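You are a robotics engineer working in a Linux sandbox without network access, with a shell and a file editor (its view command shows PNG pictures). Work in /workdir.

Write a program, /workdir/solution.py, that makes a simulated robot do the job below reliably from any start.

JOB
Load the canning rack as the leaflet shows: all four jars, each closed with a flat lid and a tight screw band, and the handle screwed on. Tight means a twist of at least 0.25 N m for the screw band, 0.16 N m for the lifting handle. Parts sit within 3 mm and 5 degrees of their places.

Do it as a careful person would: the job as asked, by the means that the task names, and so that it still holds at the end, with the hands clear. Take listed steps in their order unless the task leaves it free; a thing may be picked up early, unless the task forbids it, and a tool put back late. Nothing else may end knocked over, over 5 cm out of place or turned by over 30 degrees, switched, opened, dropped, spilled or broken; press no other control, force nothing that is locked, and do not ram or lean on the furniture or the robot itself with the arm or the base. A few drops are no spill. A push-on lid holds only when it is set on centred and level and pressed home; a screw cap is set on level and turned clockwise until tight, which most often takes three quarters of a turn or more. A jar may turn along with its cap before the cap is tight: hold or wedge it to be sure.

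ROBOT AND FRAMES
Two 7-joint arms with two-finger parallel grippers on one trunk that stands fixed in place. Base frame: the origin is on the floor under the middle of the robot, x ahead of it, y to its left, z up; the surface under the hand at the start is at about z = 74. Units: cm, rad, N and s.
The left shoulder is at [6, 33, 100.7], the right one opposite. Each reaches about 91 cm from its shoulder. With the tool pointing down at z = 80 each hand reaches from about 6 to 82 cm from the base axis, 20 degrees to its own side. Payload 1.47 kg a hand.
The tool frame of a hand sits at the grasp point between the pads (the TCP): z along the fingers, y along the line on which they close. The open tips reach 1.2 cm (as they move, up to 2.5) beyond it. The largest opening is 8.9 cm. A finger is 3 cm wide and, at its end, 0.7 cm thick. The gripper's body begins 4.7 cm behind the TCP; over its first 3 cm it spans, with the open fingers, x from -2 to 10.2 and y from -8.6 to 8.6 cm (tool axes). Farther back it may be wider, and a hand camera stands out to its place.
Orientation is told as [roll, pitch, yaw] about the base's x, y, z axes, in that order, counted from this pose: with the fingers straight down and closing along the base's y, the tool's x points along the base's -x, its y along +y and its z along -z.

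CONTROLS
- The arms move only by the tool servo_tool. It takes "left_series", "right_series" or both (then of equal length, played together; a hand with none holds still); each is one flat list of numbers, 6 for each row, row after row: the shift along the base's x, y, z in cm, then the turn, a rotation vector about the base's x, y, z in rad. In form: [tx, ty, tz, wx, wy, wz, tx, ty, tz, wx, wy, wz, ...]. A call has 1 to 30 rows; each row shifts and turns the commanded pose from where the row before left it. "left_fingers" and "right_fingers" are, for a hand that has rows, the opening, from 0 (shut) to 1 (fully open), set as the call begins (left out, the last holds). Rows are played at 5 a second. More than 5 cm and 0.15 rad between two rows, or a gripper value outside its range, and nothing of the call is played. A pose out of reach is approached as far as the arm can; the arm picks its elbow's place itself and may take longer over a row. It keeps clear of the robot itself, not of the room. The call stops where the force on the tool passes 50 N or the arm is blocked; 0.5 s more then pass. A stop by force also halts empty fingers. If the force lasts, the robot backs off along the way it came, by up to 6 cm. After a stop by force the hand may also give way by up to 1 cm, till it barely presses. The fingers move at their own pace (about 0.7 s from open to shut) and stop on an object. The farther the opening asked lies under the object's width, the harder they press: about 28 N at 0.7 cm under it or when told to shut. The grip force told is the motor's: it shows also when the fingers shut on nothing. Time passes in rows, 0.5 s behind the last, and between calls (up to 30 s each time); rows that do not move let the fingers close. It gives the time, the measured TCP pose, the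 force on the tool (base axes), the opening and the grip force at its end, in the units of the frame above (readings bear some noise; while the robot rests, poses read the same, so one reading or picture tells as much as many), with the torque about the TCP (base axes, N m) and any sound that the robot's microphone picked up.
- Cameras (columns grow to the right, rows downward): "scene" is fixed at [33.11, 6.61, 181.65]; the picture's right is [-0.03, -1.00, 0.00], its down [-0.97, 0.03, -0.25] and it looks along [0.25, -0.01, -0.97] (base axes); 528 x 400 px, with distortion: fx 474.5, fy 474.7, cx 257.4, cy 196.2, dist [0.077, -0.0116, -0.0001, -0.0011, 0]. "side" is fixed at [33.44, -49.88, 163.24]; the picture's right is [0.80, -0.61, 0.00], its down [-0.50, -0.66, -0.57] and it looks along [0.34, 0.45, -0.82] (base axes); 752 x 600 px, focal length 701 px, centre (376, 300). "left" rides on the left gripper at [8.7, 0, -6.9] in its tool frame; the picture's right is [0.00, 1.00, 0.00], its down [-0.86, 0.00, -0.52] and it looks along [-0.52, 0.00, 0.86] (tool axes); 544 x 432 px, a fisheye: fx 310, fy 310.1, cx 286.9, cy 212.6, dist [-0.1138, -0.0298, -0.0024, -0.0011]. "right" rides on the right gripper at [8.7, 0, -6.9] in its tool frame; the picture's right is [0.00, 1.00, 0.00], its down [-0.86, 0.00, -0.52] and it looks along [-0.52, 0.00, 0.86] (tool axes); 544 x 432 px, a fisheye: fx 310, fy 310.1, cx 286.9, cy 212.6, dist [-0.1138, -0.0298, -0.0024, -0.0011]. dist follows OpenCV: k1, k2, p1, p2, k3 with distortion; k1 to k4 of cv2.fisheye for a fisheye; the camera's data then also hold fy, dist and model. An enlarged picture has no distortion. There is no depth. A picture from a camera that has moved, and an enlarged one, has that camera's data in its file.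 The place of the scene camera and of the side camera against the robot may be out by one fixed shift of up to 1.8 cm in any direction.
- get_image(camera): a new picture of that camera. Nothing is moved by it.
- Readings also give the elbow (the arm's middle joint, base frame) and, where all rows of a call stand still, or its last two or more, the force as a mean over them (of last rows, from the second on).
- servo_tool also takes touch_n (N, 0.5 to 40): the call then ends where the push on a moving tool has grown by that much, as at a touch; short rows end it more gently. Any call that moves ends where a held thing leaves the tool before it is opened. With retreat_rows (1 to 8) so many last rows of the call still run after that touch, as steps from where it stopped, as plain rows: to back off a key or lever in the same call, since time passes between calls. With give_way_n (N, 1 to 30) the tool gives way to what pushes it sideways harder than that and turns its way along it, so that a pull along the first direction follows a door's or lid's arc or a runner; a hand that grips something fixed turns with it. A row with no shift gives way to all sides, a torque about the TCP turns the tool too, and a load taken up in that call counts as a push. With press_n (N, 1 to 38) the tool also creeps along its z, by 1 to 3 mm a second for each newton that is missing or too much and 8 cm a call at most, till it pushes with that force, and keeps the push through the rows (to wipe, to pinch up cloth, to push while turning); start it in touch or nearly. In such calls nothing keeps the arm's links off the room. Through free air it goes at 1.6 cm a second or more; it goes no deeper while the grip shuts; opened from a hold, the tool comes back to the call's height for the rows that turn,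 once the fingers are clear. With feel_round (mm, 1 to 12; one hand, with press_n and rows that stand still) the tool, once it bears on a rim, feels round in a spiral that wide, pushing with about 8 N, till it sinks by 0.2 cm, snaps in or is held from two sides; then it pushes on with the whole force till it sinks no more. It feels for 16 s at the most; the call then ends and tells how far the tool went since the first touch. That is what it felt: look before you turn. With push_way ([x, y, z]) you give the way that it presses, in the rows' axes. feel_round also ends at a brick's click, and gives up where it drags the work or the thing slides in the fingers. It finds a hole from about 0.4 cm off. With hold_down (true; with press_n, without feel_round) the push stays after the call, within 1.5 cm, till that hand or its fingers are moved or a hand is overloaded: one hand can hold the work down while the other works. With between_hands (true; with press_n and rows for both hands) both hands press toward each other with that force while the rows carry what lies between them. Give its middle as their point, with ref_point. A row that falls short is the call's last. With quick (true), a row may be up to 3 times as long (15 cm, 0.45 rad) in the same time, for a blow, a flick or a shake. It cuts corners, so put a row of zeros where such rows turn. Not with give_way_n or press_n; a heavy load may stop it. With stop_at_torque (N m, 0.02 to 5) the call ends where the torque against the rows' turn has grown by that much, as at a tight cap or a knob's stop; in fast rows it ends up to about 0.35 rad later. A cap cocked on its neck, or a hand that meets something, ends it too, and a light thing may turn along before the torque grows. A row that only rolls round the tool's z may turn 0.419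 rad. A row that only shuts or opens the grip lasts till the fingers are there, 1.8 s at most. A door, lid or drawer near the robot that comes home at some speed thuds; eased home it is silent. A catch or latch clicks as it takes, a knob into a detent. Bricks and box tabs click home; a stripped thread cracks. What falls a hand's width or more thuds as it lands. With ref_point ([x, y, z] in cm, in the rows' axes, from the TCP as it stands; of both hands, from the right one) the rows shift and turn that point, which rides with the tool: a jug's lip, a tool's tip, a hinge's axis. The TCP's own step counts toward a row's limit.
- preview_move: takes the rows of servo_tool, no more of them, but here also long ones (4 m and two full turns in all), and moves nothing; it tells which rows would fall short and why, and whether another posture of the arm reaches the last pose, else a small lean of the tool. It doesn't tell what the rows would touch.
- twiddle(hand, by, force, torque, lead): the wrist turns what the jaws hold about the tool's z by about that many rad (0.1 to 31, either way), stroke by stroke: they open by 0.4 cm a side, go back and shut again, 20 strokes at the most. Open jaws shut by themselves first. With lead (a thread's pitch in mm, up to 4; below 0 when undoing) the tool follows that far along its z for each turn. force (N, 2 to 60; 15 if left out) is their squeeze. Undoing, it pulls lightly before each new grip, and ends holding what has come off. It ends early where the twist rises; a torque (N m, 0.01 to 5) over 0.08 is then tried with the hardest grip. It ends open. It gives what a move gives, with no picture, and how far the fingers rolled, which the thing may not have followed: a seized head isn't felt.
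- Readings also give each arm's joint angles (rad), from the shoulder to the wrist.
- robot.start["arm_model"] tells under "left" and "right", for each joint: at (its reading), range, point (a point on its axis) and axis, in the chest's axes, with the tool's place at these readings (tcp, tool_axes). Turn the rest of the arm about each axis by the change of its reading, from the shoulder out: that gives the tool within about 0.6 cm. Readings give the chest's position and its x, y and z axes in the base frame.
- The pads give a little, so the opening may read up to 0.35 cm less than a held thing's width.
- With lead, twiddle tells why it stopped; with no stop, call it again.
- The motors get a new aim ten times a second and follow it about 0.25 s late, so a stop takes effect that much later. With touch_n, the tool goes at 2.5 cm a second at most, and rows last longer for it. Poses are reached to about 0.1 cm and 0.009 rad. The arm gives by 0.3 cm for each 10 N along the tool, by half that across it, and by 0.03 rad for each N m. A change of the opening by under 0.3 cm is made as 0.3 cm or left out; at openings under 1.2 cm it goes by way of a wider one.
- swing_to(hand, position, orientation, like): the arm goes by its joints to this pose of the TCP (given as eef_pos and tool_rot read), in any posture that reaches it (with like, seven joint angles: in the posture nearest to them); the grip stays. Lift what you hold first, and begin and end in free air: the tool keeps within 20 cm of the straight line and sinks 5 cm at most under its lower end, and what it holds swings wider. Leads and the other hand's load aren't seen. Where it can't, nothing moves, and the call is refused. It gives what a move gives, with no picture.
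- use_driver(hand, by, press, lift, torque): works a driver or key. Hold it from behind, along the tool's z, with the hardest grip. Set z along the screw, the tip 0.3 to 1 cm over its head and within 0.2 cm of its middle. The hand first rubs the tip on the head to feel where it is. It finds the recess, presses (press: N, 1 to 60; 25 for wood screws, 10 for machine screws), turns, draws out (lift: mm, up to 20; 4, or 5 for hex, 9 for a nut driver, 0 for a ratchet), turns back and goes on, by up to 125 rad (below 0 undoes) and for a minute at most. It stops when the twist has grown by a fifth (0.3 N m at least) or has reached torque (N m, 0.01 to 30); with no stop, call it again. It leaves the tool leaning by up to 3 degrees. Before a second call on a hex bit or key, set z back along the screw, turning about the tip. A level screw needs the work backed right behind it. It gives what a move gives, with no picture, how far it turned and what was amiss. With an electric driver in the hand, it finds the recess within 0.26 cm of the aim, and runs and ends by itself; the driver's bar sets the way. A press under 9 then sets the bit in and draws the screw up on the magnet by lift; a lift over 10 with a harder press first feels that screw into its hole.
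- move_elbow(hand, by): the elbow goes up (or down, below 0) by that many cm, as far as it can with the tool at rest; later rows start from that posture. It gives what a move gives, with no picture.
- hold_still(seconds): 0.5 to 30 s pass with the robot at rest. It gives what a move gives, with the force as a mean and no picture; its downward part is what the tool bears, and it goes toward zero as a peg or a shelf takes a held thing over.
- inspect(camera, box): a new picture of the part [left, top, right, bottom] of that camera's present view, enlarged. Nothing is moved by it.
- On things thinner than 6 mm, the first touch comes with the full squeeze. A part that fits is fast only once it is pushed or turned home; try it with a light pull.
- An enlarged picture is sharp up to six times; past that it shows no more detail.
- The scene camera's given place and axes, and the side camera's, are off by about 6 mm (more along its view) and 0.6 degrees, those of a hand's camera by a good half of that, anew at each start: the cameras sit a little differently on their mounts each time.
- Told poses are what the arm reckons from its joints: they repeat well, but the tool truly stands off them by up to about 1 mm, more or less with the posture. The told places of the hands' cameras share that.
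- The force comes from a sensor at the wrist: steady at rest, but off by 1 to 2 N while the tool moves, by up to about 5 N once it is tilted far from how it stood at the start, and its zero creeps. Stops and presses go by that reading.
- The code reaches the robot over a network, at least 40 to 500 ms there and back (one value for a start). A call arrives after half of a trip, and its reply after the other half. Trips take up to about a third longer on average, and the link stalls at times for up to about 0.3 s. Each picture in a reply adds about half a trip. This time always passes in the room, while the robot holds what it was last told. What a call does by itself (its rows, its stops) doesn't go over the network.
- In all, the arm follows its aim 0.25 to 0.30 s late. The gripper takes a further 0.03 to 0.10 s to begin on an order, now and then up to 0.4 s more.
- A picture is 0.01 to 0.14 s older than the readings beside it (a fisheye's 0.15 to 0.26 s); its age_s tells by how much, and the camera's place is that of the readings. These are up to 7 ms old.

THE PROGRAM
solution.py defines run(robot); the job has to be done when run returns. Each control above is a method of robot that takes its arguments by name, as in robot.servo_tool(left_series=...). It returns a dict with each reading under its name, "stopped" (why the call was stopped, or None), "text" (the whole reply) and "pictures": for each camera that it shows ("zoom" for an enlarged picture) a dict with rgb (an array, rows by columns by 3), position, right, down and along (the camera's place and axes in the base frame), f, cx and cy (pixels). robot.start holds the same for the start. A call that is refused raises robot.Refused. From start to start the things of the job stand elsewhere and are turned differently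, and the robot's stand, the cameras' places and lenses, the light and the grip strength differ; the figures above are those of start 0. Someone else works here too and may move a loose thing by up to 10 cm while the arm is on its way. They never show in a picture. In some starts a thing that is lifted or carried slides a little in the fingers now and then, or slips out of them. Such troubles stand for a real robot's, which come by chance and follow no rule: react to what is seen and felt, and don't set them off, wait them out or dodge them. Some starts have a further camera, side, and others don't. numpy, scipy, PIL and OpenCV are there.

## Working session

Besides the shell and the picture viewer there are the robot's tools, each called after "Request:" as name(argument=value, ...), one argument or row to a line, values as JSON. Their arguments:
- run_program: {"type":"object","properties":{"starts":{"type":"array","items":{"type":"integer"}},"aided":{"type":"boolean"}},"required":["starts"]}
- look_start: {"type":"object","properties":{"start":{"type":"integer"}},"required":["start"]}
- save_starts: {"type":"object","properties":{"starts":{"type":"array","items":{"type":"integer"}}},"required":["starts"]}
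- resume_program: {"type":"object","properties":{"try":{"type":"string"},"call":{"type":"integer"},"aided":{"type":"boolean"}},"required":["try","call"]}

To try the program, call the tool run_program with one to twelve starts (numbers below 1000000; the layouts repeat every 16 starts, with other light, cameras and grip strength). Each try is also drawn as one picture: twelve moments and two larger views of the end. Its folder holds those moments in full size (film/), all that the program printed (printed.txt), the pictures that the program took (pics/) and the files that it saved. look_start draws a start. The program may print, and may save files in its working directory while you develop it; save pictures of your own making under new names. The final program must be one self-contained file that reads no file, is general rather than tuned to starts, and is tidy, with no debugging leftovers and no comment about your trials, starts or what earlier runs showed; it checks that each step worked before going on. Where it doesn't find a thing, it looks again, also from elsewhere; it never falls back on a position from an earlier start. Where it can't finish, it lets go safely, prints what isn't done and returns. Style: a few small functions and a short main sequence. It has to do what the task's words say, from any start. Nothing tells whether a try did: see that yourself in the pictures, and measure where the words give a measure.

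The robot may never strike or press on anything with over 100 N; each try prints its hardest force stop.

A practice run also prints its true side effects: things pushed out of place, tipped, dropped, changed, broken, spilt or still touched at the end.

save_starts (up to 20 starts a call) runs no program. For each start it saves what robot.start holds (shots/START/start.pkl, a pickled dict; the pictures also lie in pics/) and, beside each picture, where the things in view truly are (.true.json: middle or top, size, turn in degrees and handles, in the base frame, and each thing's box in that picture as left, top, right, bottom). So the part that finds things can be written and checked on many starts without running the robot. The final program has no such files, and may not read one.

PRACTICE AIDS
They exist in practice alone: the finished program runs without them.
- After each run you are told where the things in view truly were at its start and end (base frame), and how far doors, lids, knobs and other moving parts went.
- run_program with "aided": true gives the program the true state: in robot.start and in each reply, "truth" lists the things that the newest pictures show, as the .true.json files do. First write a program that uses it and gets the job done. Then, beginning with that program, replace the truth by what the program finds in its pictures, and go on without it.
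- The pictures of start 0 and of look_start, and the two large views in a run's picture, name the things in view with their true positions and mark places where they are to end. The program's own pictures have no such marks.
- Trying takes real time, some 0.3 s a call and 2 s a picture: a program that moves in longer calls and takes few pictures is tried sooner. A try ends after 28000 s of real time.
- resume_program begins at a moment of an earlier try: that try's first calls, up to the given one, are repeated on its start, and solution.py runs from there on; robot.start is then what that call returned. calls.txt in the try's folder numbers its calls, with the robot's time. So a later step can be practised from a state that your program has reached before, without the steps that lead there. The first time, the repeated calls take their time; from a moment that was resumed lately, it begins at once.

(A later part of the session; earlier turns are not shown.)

View /workdir/v/last.png

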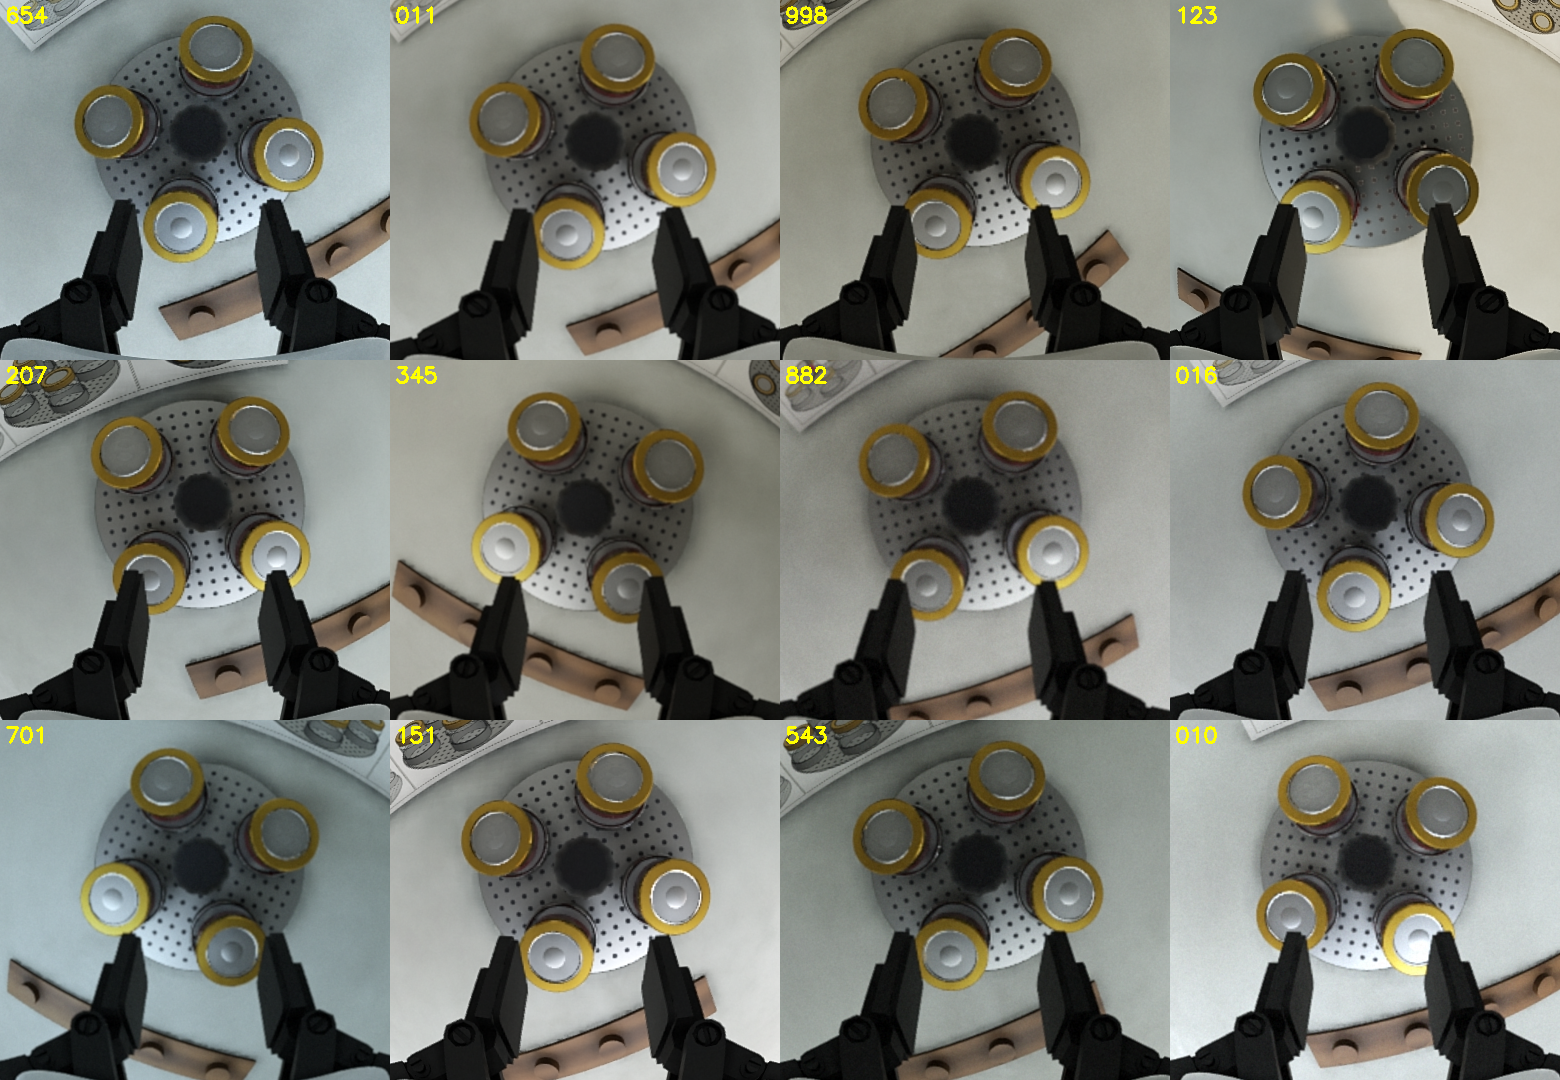

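```bash
cd /workdir && for d in runs/072_* runs/073_*; do cmp $d/solution.py solution.py || echo "differs $d"; echo "$d: $(ls $d/pics | grep -E '_(scene|side)\.png' | grep -v '^000' | tr '\n' ' ')"; done; ls runs/073_start40123/pics | grep png | head -40
```

```text
runs/072_start328: 004_scene.png 026_scene.png 027_scene.png 028_scene.png 389_scene.png 
runs/072_start329: 004_scene.png 026_scene.png 027_scene.png 028_scene.png 029_side.png 093_scene.png 425_scene.png 
runs/072_start330: 004_scene.png 026_scene.png 027_scene.png 028_scene.png 434_scene.png 
runs/072_start331: 004_scene.png 026_scene.png 027_scene.png 028_scene.png 408_scene.png 436_side.png 
runs/072_start332: 004_scene.png 026_scene.png 027_scene.png 028_scene.png 411_scene.png 
runs/072_start333: 004_scene.png 026_scene.png 027_scene.png 028_scene.png 403_scene.png 
runs/072_start334: 004_scene.png 026_scene.png 027_scene.png 028_scene.png 434_scene.png 
runs/072_start335: 004_scene.png 026_scene.png 027_scene.png 028_scene.png 497_scene.png 
runs/072_start336: 004_scene.png 026_scene.png 027_scene.png 028_scene.png 401_scene.png 
runs/072_start337: 004_scene.png 026_scene.png 027_scene.png 028_scene.png 477_scene.png 
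runs/072_start338: 004_scene.png 026_scene.png 027_scene.png 028_scene.png 417_scene.png 
runs/072_start339: 004_scene.png 026_scene.png 027_scene.png 028_scene.png 417_scene.png 
runs/073_start187654: 004_scene.png 026_scene.png 027_scene.png 028_scene.png 428_scene.png 
runs/073_start263011: 004_scene.png 026_scene.png 027_scene.png 028_scene.png 393_scene.png 
runs/073_start399998: 004_scene.png 026_scene.png 027_scene.png 028_scene.png 440_scene.png 
runs/073_start40123: 004_scene.png 026_scene.png 027_scene.png 028_scene.png 042_scene.png 420_scene.png 
runs/073_start451207: 004_scene.png 026_scene.png 027_scene.png 028_scene.png 478_scene.png 
runs/073_start512345: 004_scene.png 027_scene.png 028_scene.png 029_scene.png 406_scene.png 
runs/073_start588882: 004_scene.png 026_scene.png 027_scene.png 028_scene.png 414_scene.png 
runs/073_start640016: 004_scene.png 026_scene.png 027_scene.png 028_scene.png 479_scene.png 
runs/073_start703701: 004_scene.png 026_scene.png 027_scene.png 028_scene.png 146_scene.png 283_scene.png 284_side.png 453_scene.png 
runs/073_start815151: 004_scene.png 025_scene.png 026_scene.png 027_scene.png 055_scene.png 483_scene.png 
runs/073_start876543: 004_scene.png 026_scene.png 027_scene.png 028_scene.png 420_scene.png 
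runs/073_start990010: 004_scene.png 026_scene.png 027_scene.png 028_scene.png 029_side.png 464_scene.png 
000_left.png
000_right.png
000_scene.png
000_side.png
004_scene.png
006_left.png
009_left.png
011_left.png
017_right.png
019_right.png
022_right.png
026_scene.png
027_scene.png
028_scene.png
031_left.png
039_left.png
042_scene.png
044_left.png
050_right.png
056_right.png
062_right.png
065_right.png
071_right.png
077_right.png
082_left.png
089_left.png
095_left.png
100_right.png
106_right.png
112_right.png
114_right.png
120_right.png
125_right.png
128_right.png
133_right.png
139_right.png
141_right.png
147_right.png
152_right.png
155_right.png
```

```bash
cd /workdir && cat > dev/pick.py <<'E'
import sys,glob,cv2,numpy as np
T=[]
c=int(sys.argv[1])
for spec in sys.argv[2:]:
    run,ids=spec.split(':')
    fs=sorted(glob.glob(f'runs/{run}/pics/*.png'),key=lambda f:int(f.split('/')[-1].split('_')[0]))
    a,b=map(int,ids.split('-'))
    sel=[f for f in fs if a<=int(f.split('/')[-1].split('_')[0])<=b][:c]
    row=[]
    for f in sel:
        im=cv2.resize(cv2.imread(f),(380,296),interpolation=cv2.INTER_AREA); cv2.putText(im,run.split('start')[1]+' '+f.split('/')[-1][:-4],(5,18),0,.55,(0,255,255),2); row.append(im)
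    row+=[0*row[0]]*(c-len(row)); T.append(np.hstack(row))
cv2.imwrite('v/a.png',np.vstack(T))
E
python3 - <<'E'
import glob
for run,c in (('072_start329',93),('073_start40123',42),('073_start815151',55),('073_start703701',146),('073_start703701',283),('072_start331',436)):
    fs=sorted([f.split('/')[-1][:-4] for f in glob.glob(f'runs/{run}/pics/*.png')],key=lambda f:int(f.split('_')[0]))
    print(run,[f for f in fs if abs(int(f.split('_')[0])-c)<32])
E
```

```text
072_start329 ['063_left', '069_left', '076_left', '078_left', '087_left', '089_left', '093_scene', '095_left', '097_left', '104_left', '110_left', '114_right', '120_right']
073_start40123 ['011_left', '017_right', '019_right', '022_right', '026_scene', '027_scene', '028_scene', '031_left', '039_left', '042_scene', '044_left', '050_right', '056_right', '062_right', '065_right', '071_right']
073_start815151 ['025_scene', '026_scene', '027_scene', '029_left', '035_left', '042_left', '044_left', '052_left', '055_scene', '057_left', '060_left', '066_left', '076_left', '079_left', '085_left']
073_start703701 ['115_right', '121_right', '127_right', '129_right', '135_right', '140_right', '143_right', '146_scene', '148_right', '154_right', '159_right', '161_right', '167_right', '173_right', '175_right']
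073_start703701 ['260_right', '279_right', '283_scene', '284_side', '286_right', '288_right', '293_right', '299_right', '301_right', '308_right']
072_start331 ['405_left', '408_scene', '410_right', '422_right', '424_right', '432_right', '434_right', '436_side', '438_right', '451_right', '453_right', '458_right', '463_right', '465_right']
```

```bash
cd /workdir && python3 dev/pick.py 5 072_start329:76-95 073_start40123:28-50 073_start815151:42-57 073_start703701:135-148 073_start703701:279-288 072_start331:422-436
```

```text
(no output)
```

View /workdir/v/a.png

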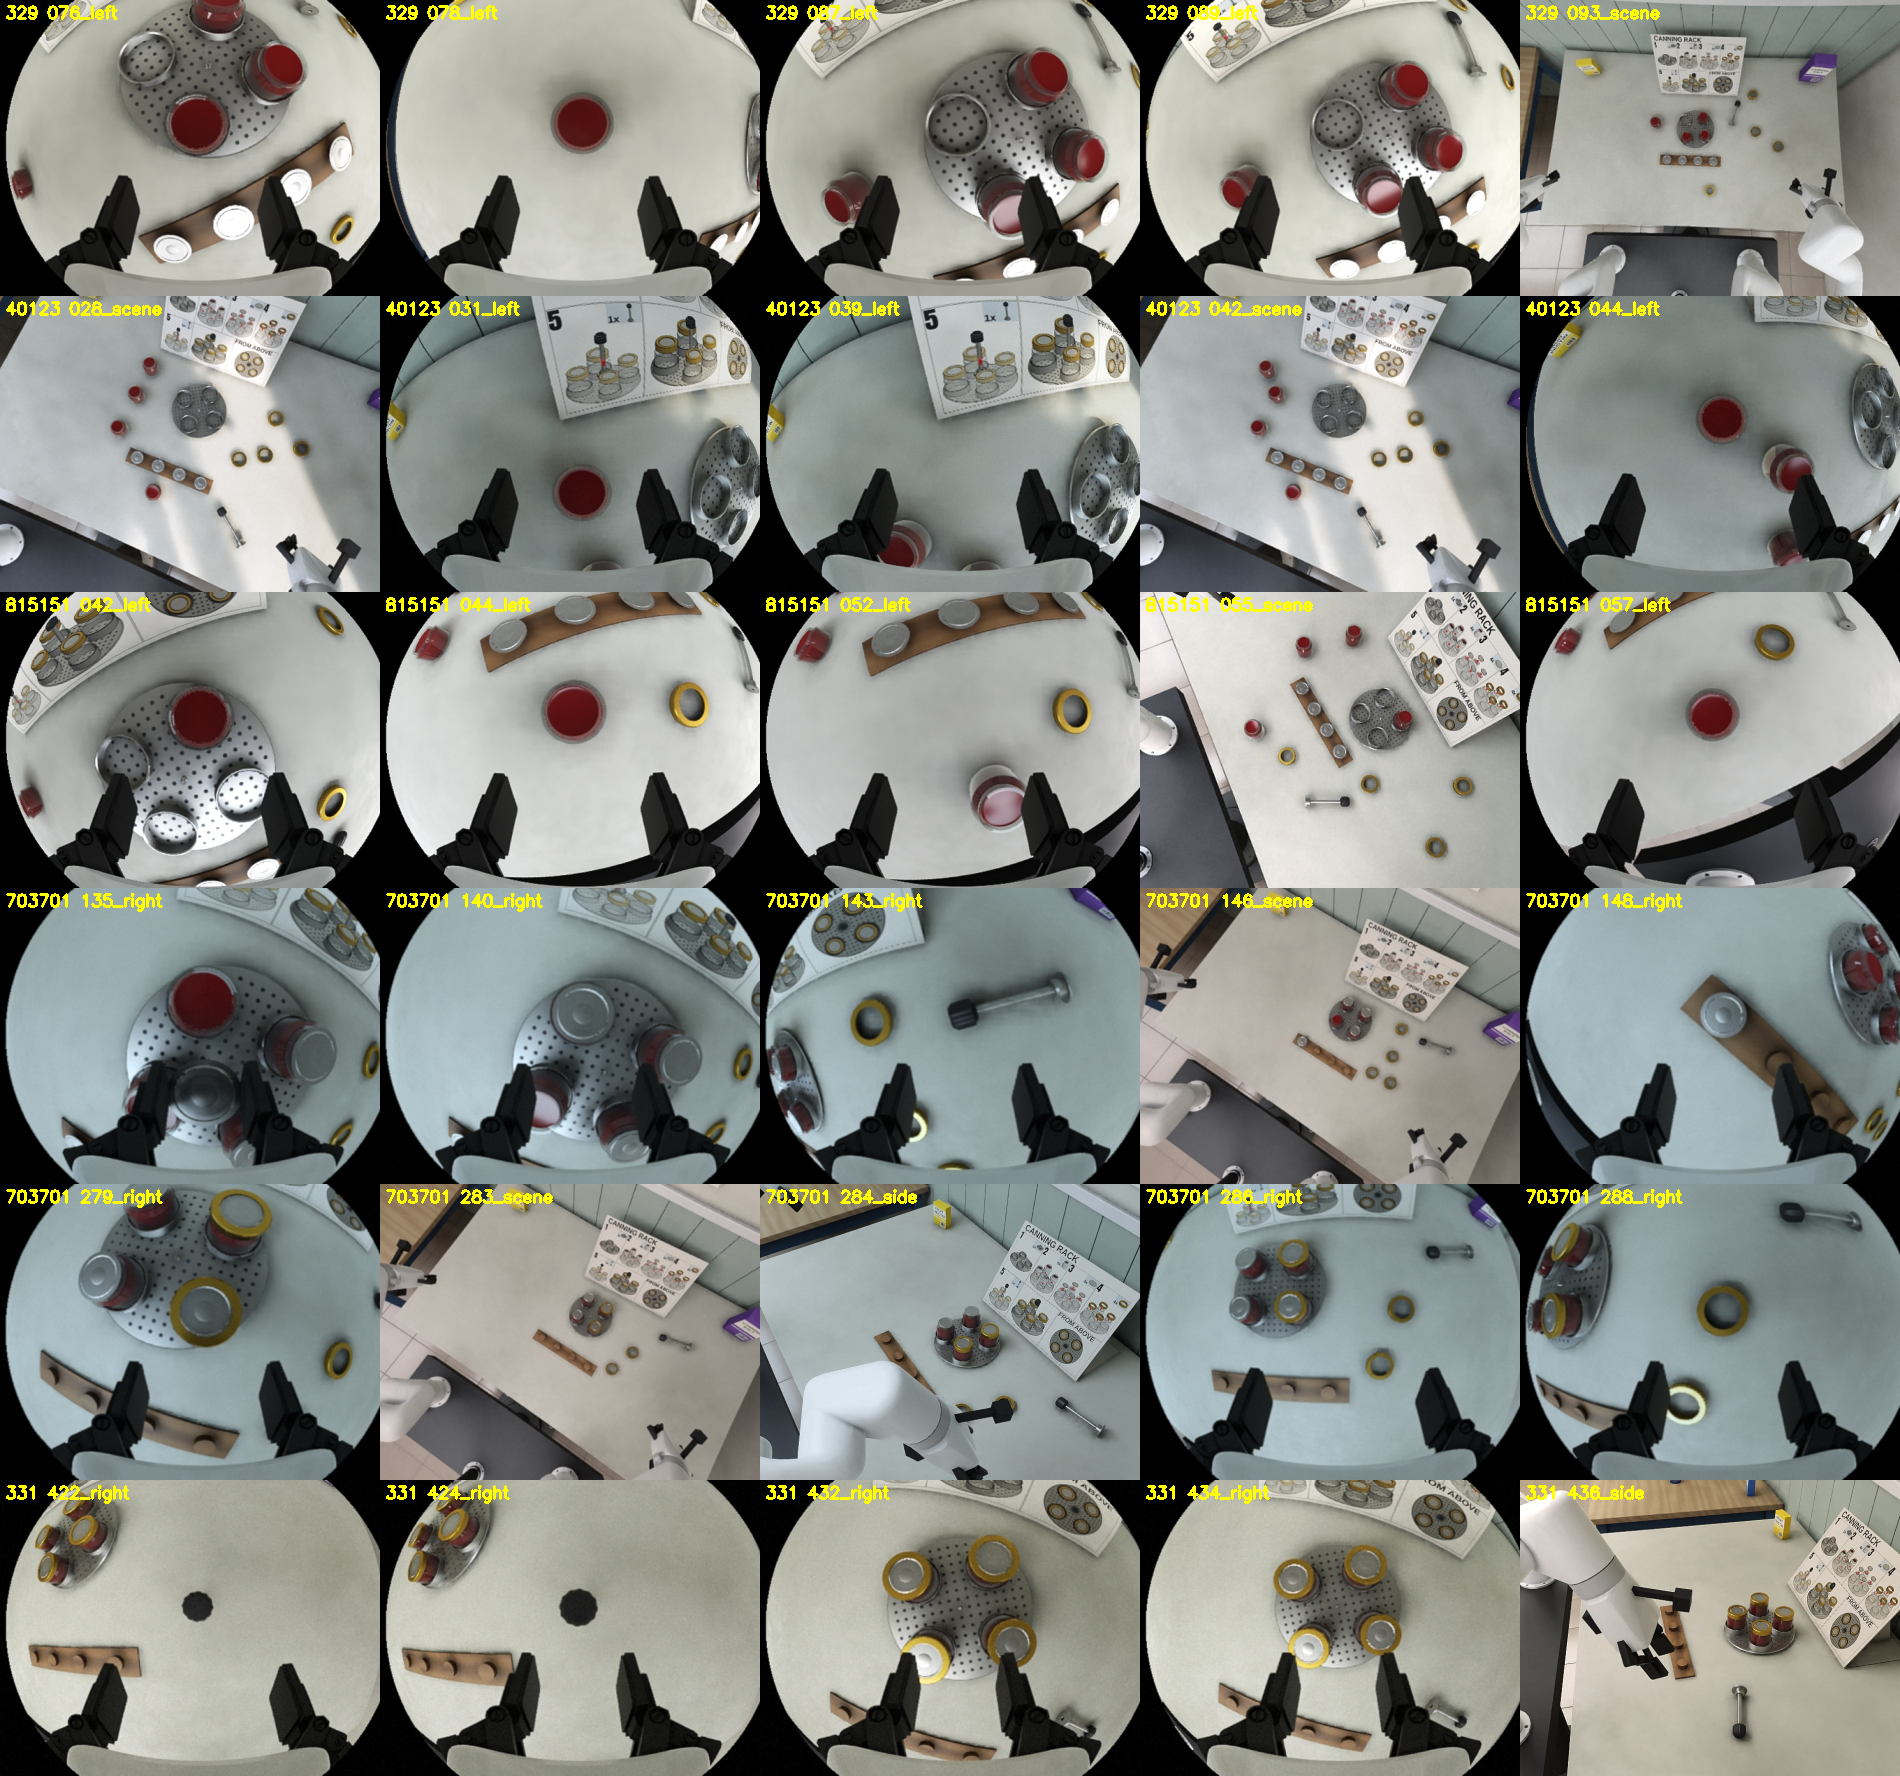

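```bash
cd /workdir && cat dev/slips.py; python3 - <<'E'
import glob,re
for d in sorted(glob.glob('runs/072_*')+glob.glob('runs/073_*')):
    fs=sorted([f.split('/')[-1][:-4] for f in glob.glob(f'{d}/pics/*.png')],key=lambda f:int(f.split('_')[0]))
    fs=[f for f in fs if not f.startswith('000')]
    sc=[f for f in fs if f.endswith('scene')][-1]
    i=fs.index(sc)
    n=[int(f.split('_')[0]) for f in fs[i:i+9]]
    print(d.split('start')[1].rjust(7),sc,[b-a for a,b in zip(n,n[1:])])
E
for r in 072_start338 072_start339 073_start588882 073_start876543; do echo $r $(ls runs/$r/pics | grep png | sort -n | sed -n 12,36p | tr '\n' ' '); done
```

```text
import glob,sys
for d in sorted(glob.glob('runs/07[23]_*')):
    C=[l.split() for l in open(d+'/calls.txt')]
    fs=sorted([f.split('/')[-1][:-4] for f in glob.glob(d+'/pics/*.png') if '/000_' not in f],key=lambda f:int(f.split('_')[0]))
    cams=iter(f.split('_')[1] for f in fs); s=''
    for c in C:
        k=c[-1]
        s+={'servo_tool':'.','swing_to':'w'}.get(k) or {'scene':'S','side':'D','left':'L','right':'R'}[next(cams)]
    import re
    runs=re.sub(r'\.+',lambda m:str(len(m[0])),s)
    fixed=[(i+1,fs[sum(ch in 'SDLR' for ch in s[:i])]) for i,ch in enumerate(s) if ch in 'SD' and i>24]
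    first=runs[runs.index('SS')+2:][:130] if 'SS' in runs else runs[:150]
    print(d[9:],[f for _,f in fixed],'\n   ',first)
    328 389_scene [2, 12, 2, 6, 5, 2, 8, 7]
    329 425_scene [2, 12, 12, 12, 3, 5, 5, 2]
    330 434_scene [2, 12, 13, 3, 5, 6, 2, 7]
    331 408_scene [2, 12, 2, 8, 2, 2, 2, 13]
    332 411_scene [2, 12, 2, 6, 5, 2, 7, 8]
    333 403_scene [2, 11, 2, 6, 6, 2, 8, 7]
    334 434_scene [2, 15, 2, 5, 5, 2, 7, 8]
    335 497_scene [2, 13, 2, 6, 5, 2, 7, 8]
    336 401_scene [2, 11, 12, 11, 12, 3, 5, 6]
    337 477_scene [2, 12, 2, 6, 5, 2, 7, 8]
    338 417_scene [2, 15, 2, 5, 5, 2, 8, 7]
    339 417_scene [2, 11, 2, 6, 5, 4, 7, 8]
 187654 428_scene [2, 12, 13, 3, 5, 5, 2, 8]
 263011 393_scene [2, 11, 2, 6, 5, 4, 8, 7]
 399998 440_scene [2, 15, 2, 5, 5, 2, 7, 8]
  40123 420_scene [2, 12, 2, 6, 5, 2, 7, 8]
 451207 478_scene [2, 13, 2, 6, 5, 2, 7, 7]
 512345 406_scene [2, 12, 13, 2, 5, 6, 2, 7]
 588882 414_scene [2, 12, 4, 5, 5, 2, 8, 7]
 640016 479_scene [2, 12, 4, 5, 5, 2, 7, 8]
 703701 453_scene [2, 12, 13, 2, 5, 5, 2, 8]
 815151 483_scene [2, 13, 2, 6, 5, 2, 7, 8]
 876543 420_scene [2, 13, 3, 5, 5, 2, 7, 8]
 990010 464_scene [2, 12, 13, 3, 5, 5, 2, 8]
072_start338 026_scene.png 027_scene.png 028_scene.png 031_right.png 037_right.png 044_right.png 049_left.png 056_left.png 062_left.png 065_left.png 071_left.png 077_left.png 080_left.png 087_left.png 089_left.png 096_left.png 103_left.png 108_right.png 114_right.png 119_right.png 122_right.png 127_right.png 133_right.png 138_left.png 143_left.png
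072_start339 026_scene.png 027_scene.png 028_scene.png 030_left.png 037_left.png 043_left.png 046_left.png 052_left.png 059_left.png 061_left.png 068_left.png 074_left.png 077_left.png 083_left.png 091_left.png 093_left.png 099_left.png 105_left.png 113_left.png 116_left.png 122_left.png 127_left.png 130_left.png 135_left.png 141_left.png
073_start588882 026_scene.png 027_scene.png 028_scene.png 031_right.png 038_right.png 044_left.png 050_left.png 056_left.png 059_left.png 065_left.png 072_left.png 074_left.png 081_left.png 087_left.png 089_left.png 095_left.png 103_left.png 108_right.png 114_right.png 119_right.png 122_right.png 127_right.png 133_right.png 137_left.png 143_left.png
073_start876543 026_scene.png 027_scene.png 028_scene.png 030_left.png 038_left.png 040_left.png 047_left.png 054_left.png 057_left.png 064_left.png 070_left.png 073_left.png 079_left.png 085_left.png 088_left.png 094_left.png 101_left.png 103_left.png 109_left.png 115_left.png 117_left.png 123_left.png 129_left.png 131_left.png 137_left.png
```

```bash
cd /workdir && python3 dev/pick.py 5 072_start338:80-108 073_start588882:31-59 073_start876543:30-57 072_start336:403-450 072_start329:427-470 072_start330:436-475
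```

```text
(no output)
```

View /workdir/v/a.png

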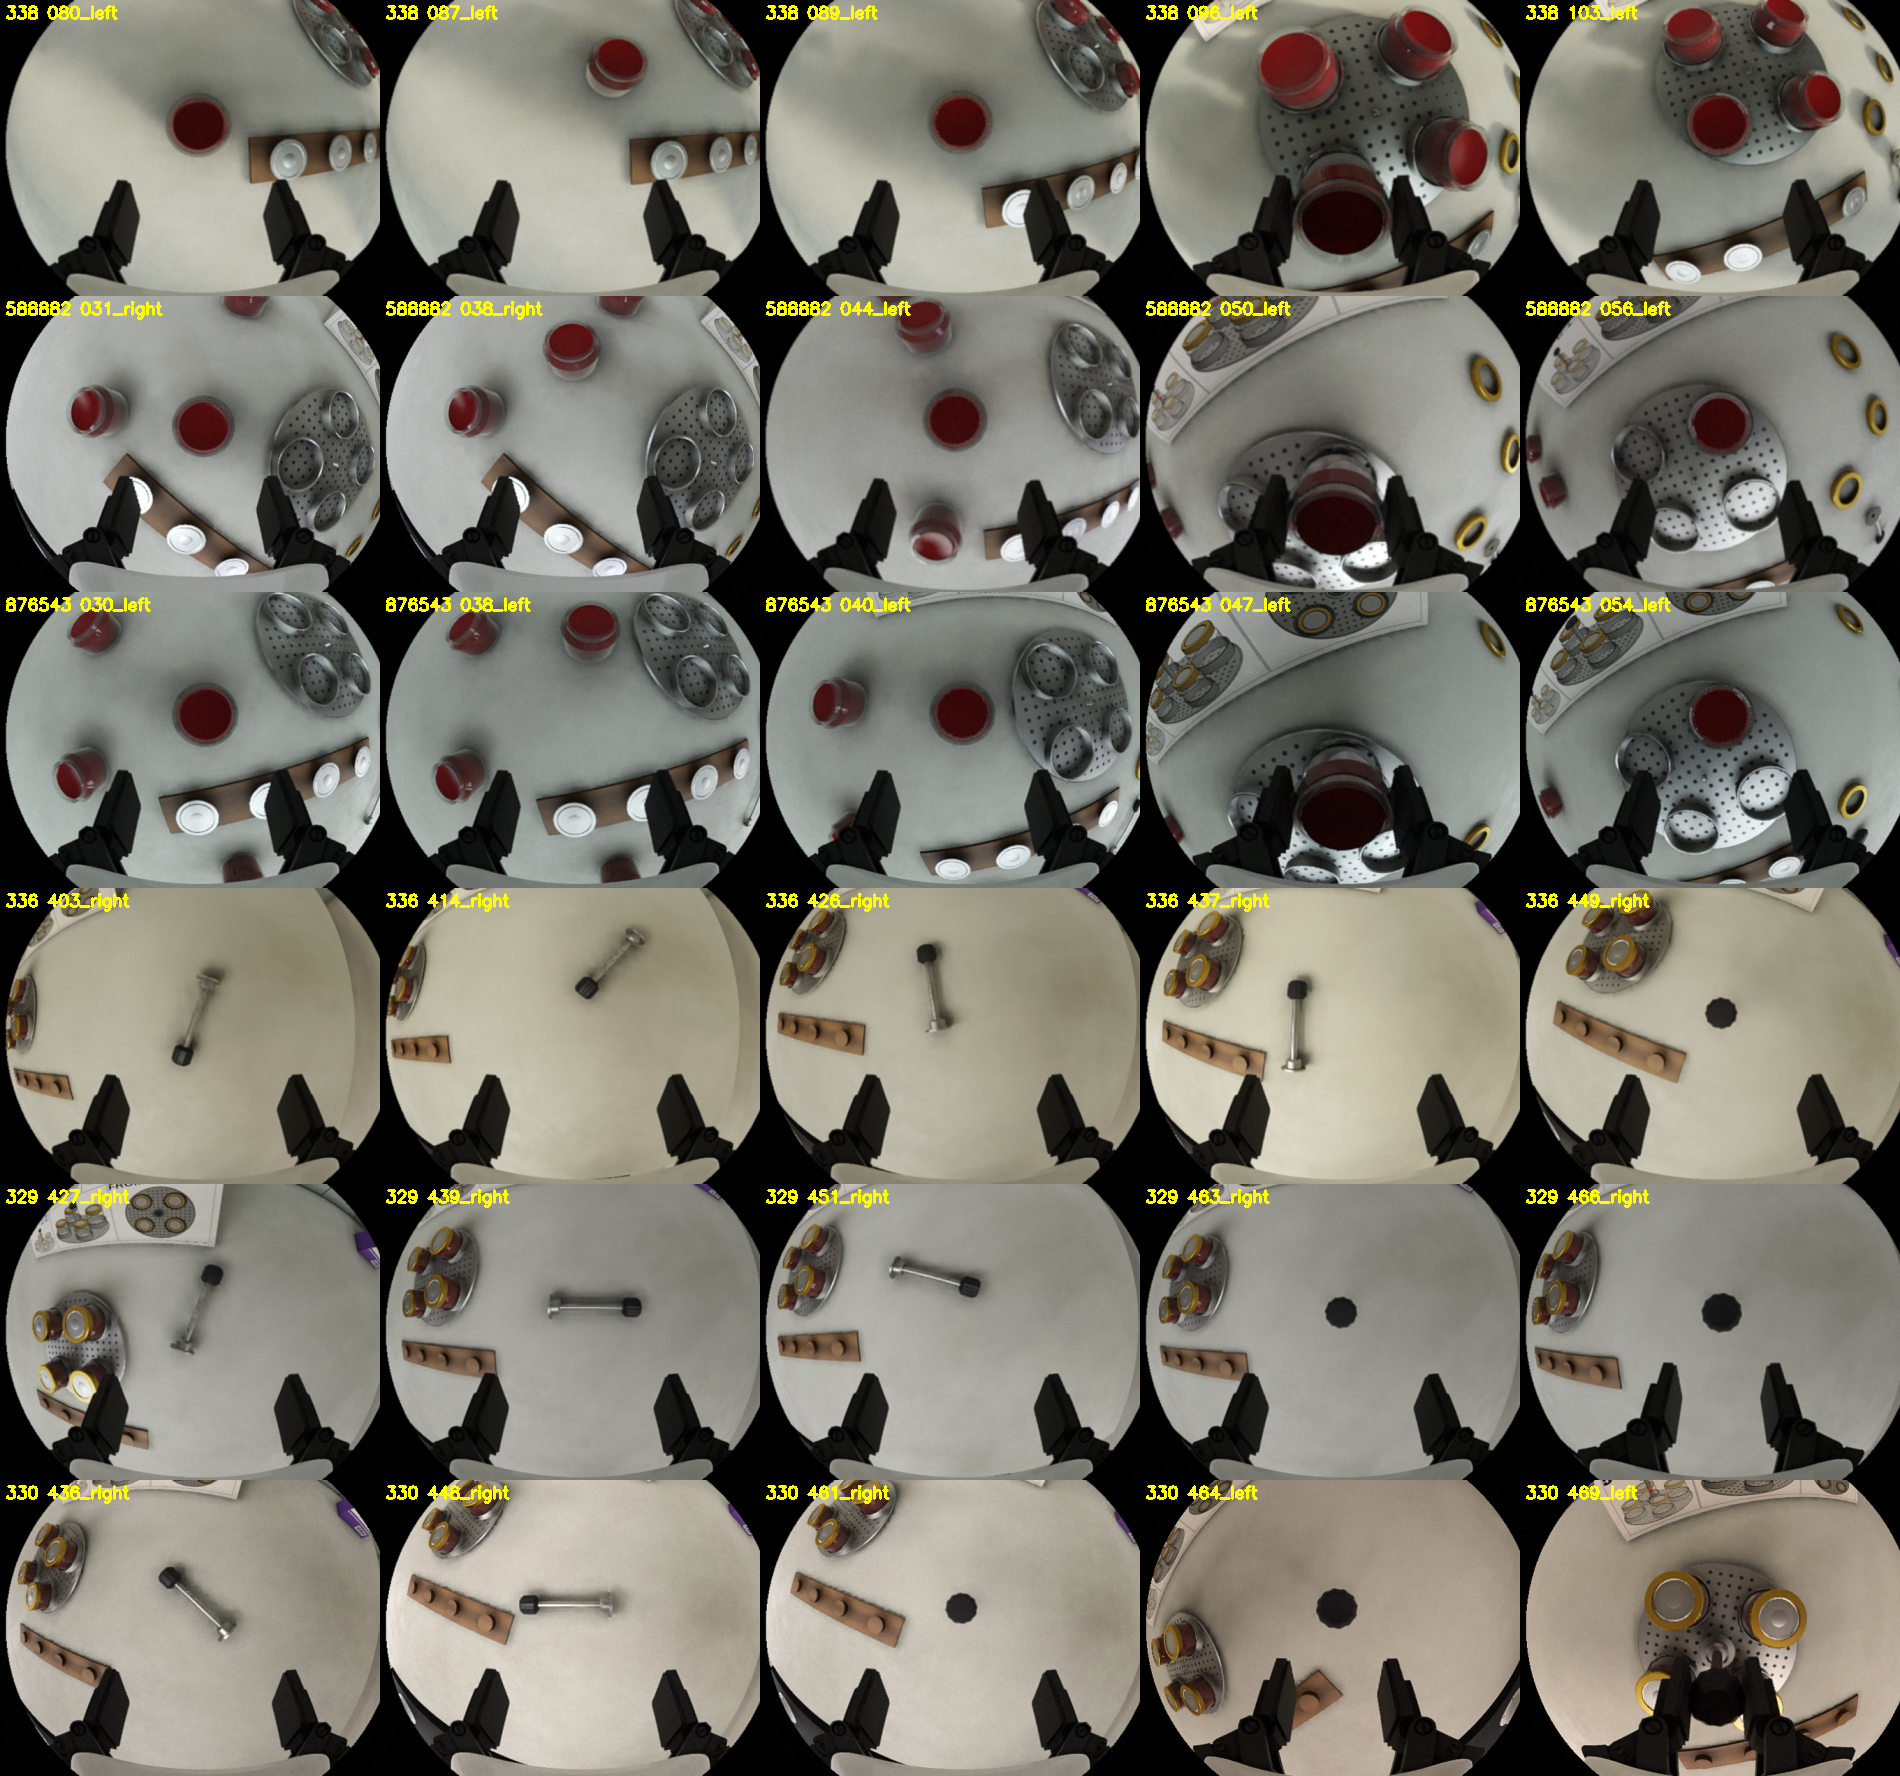

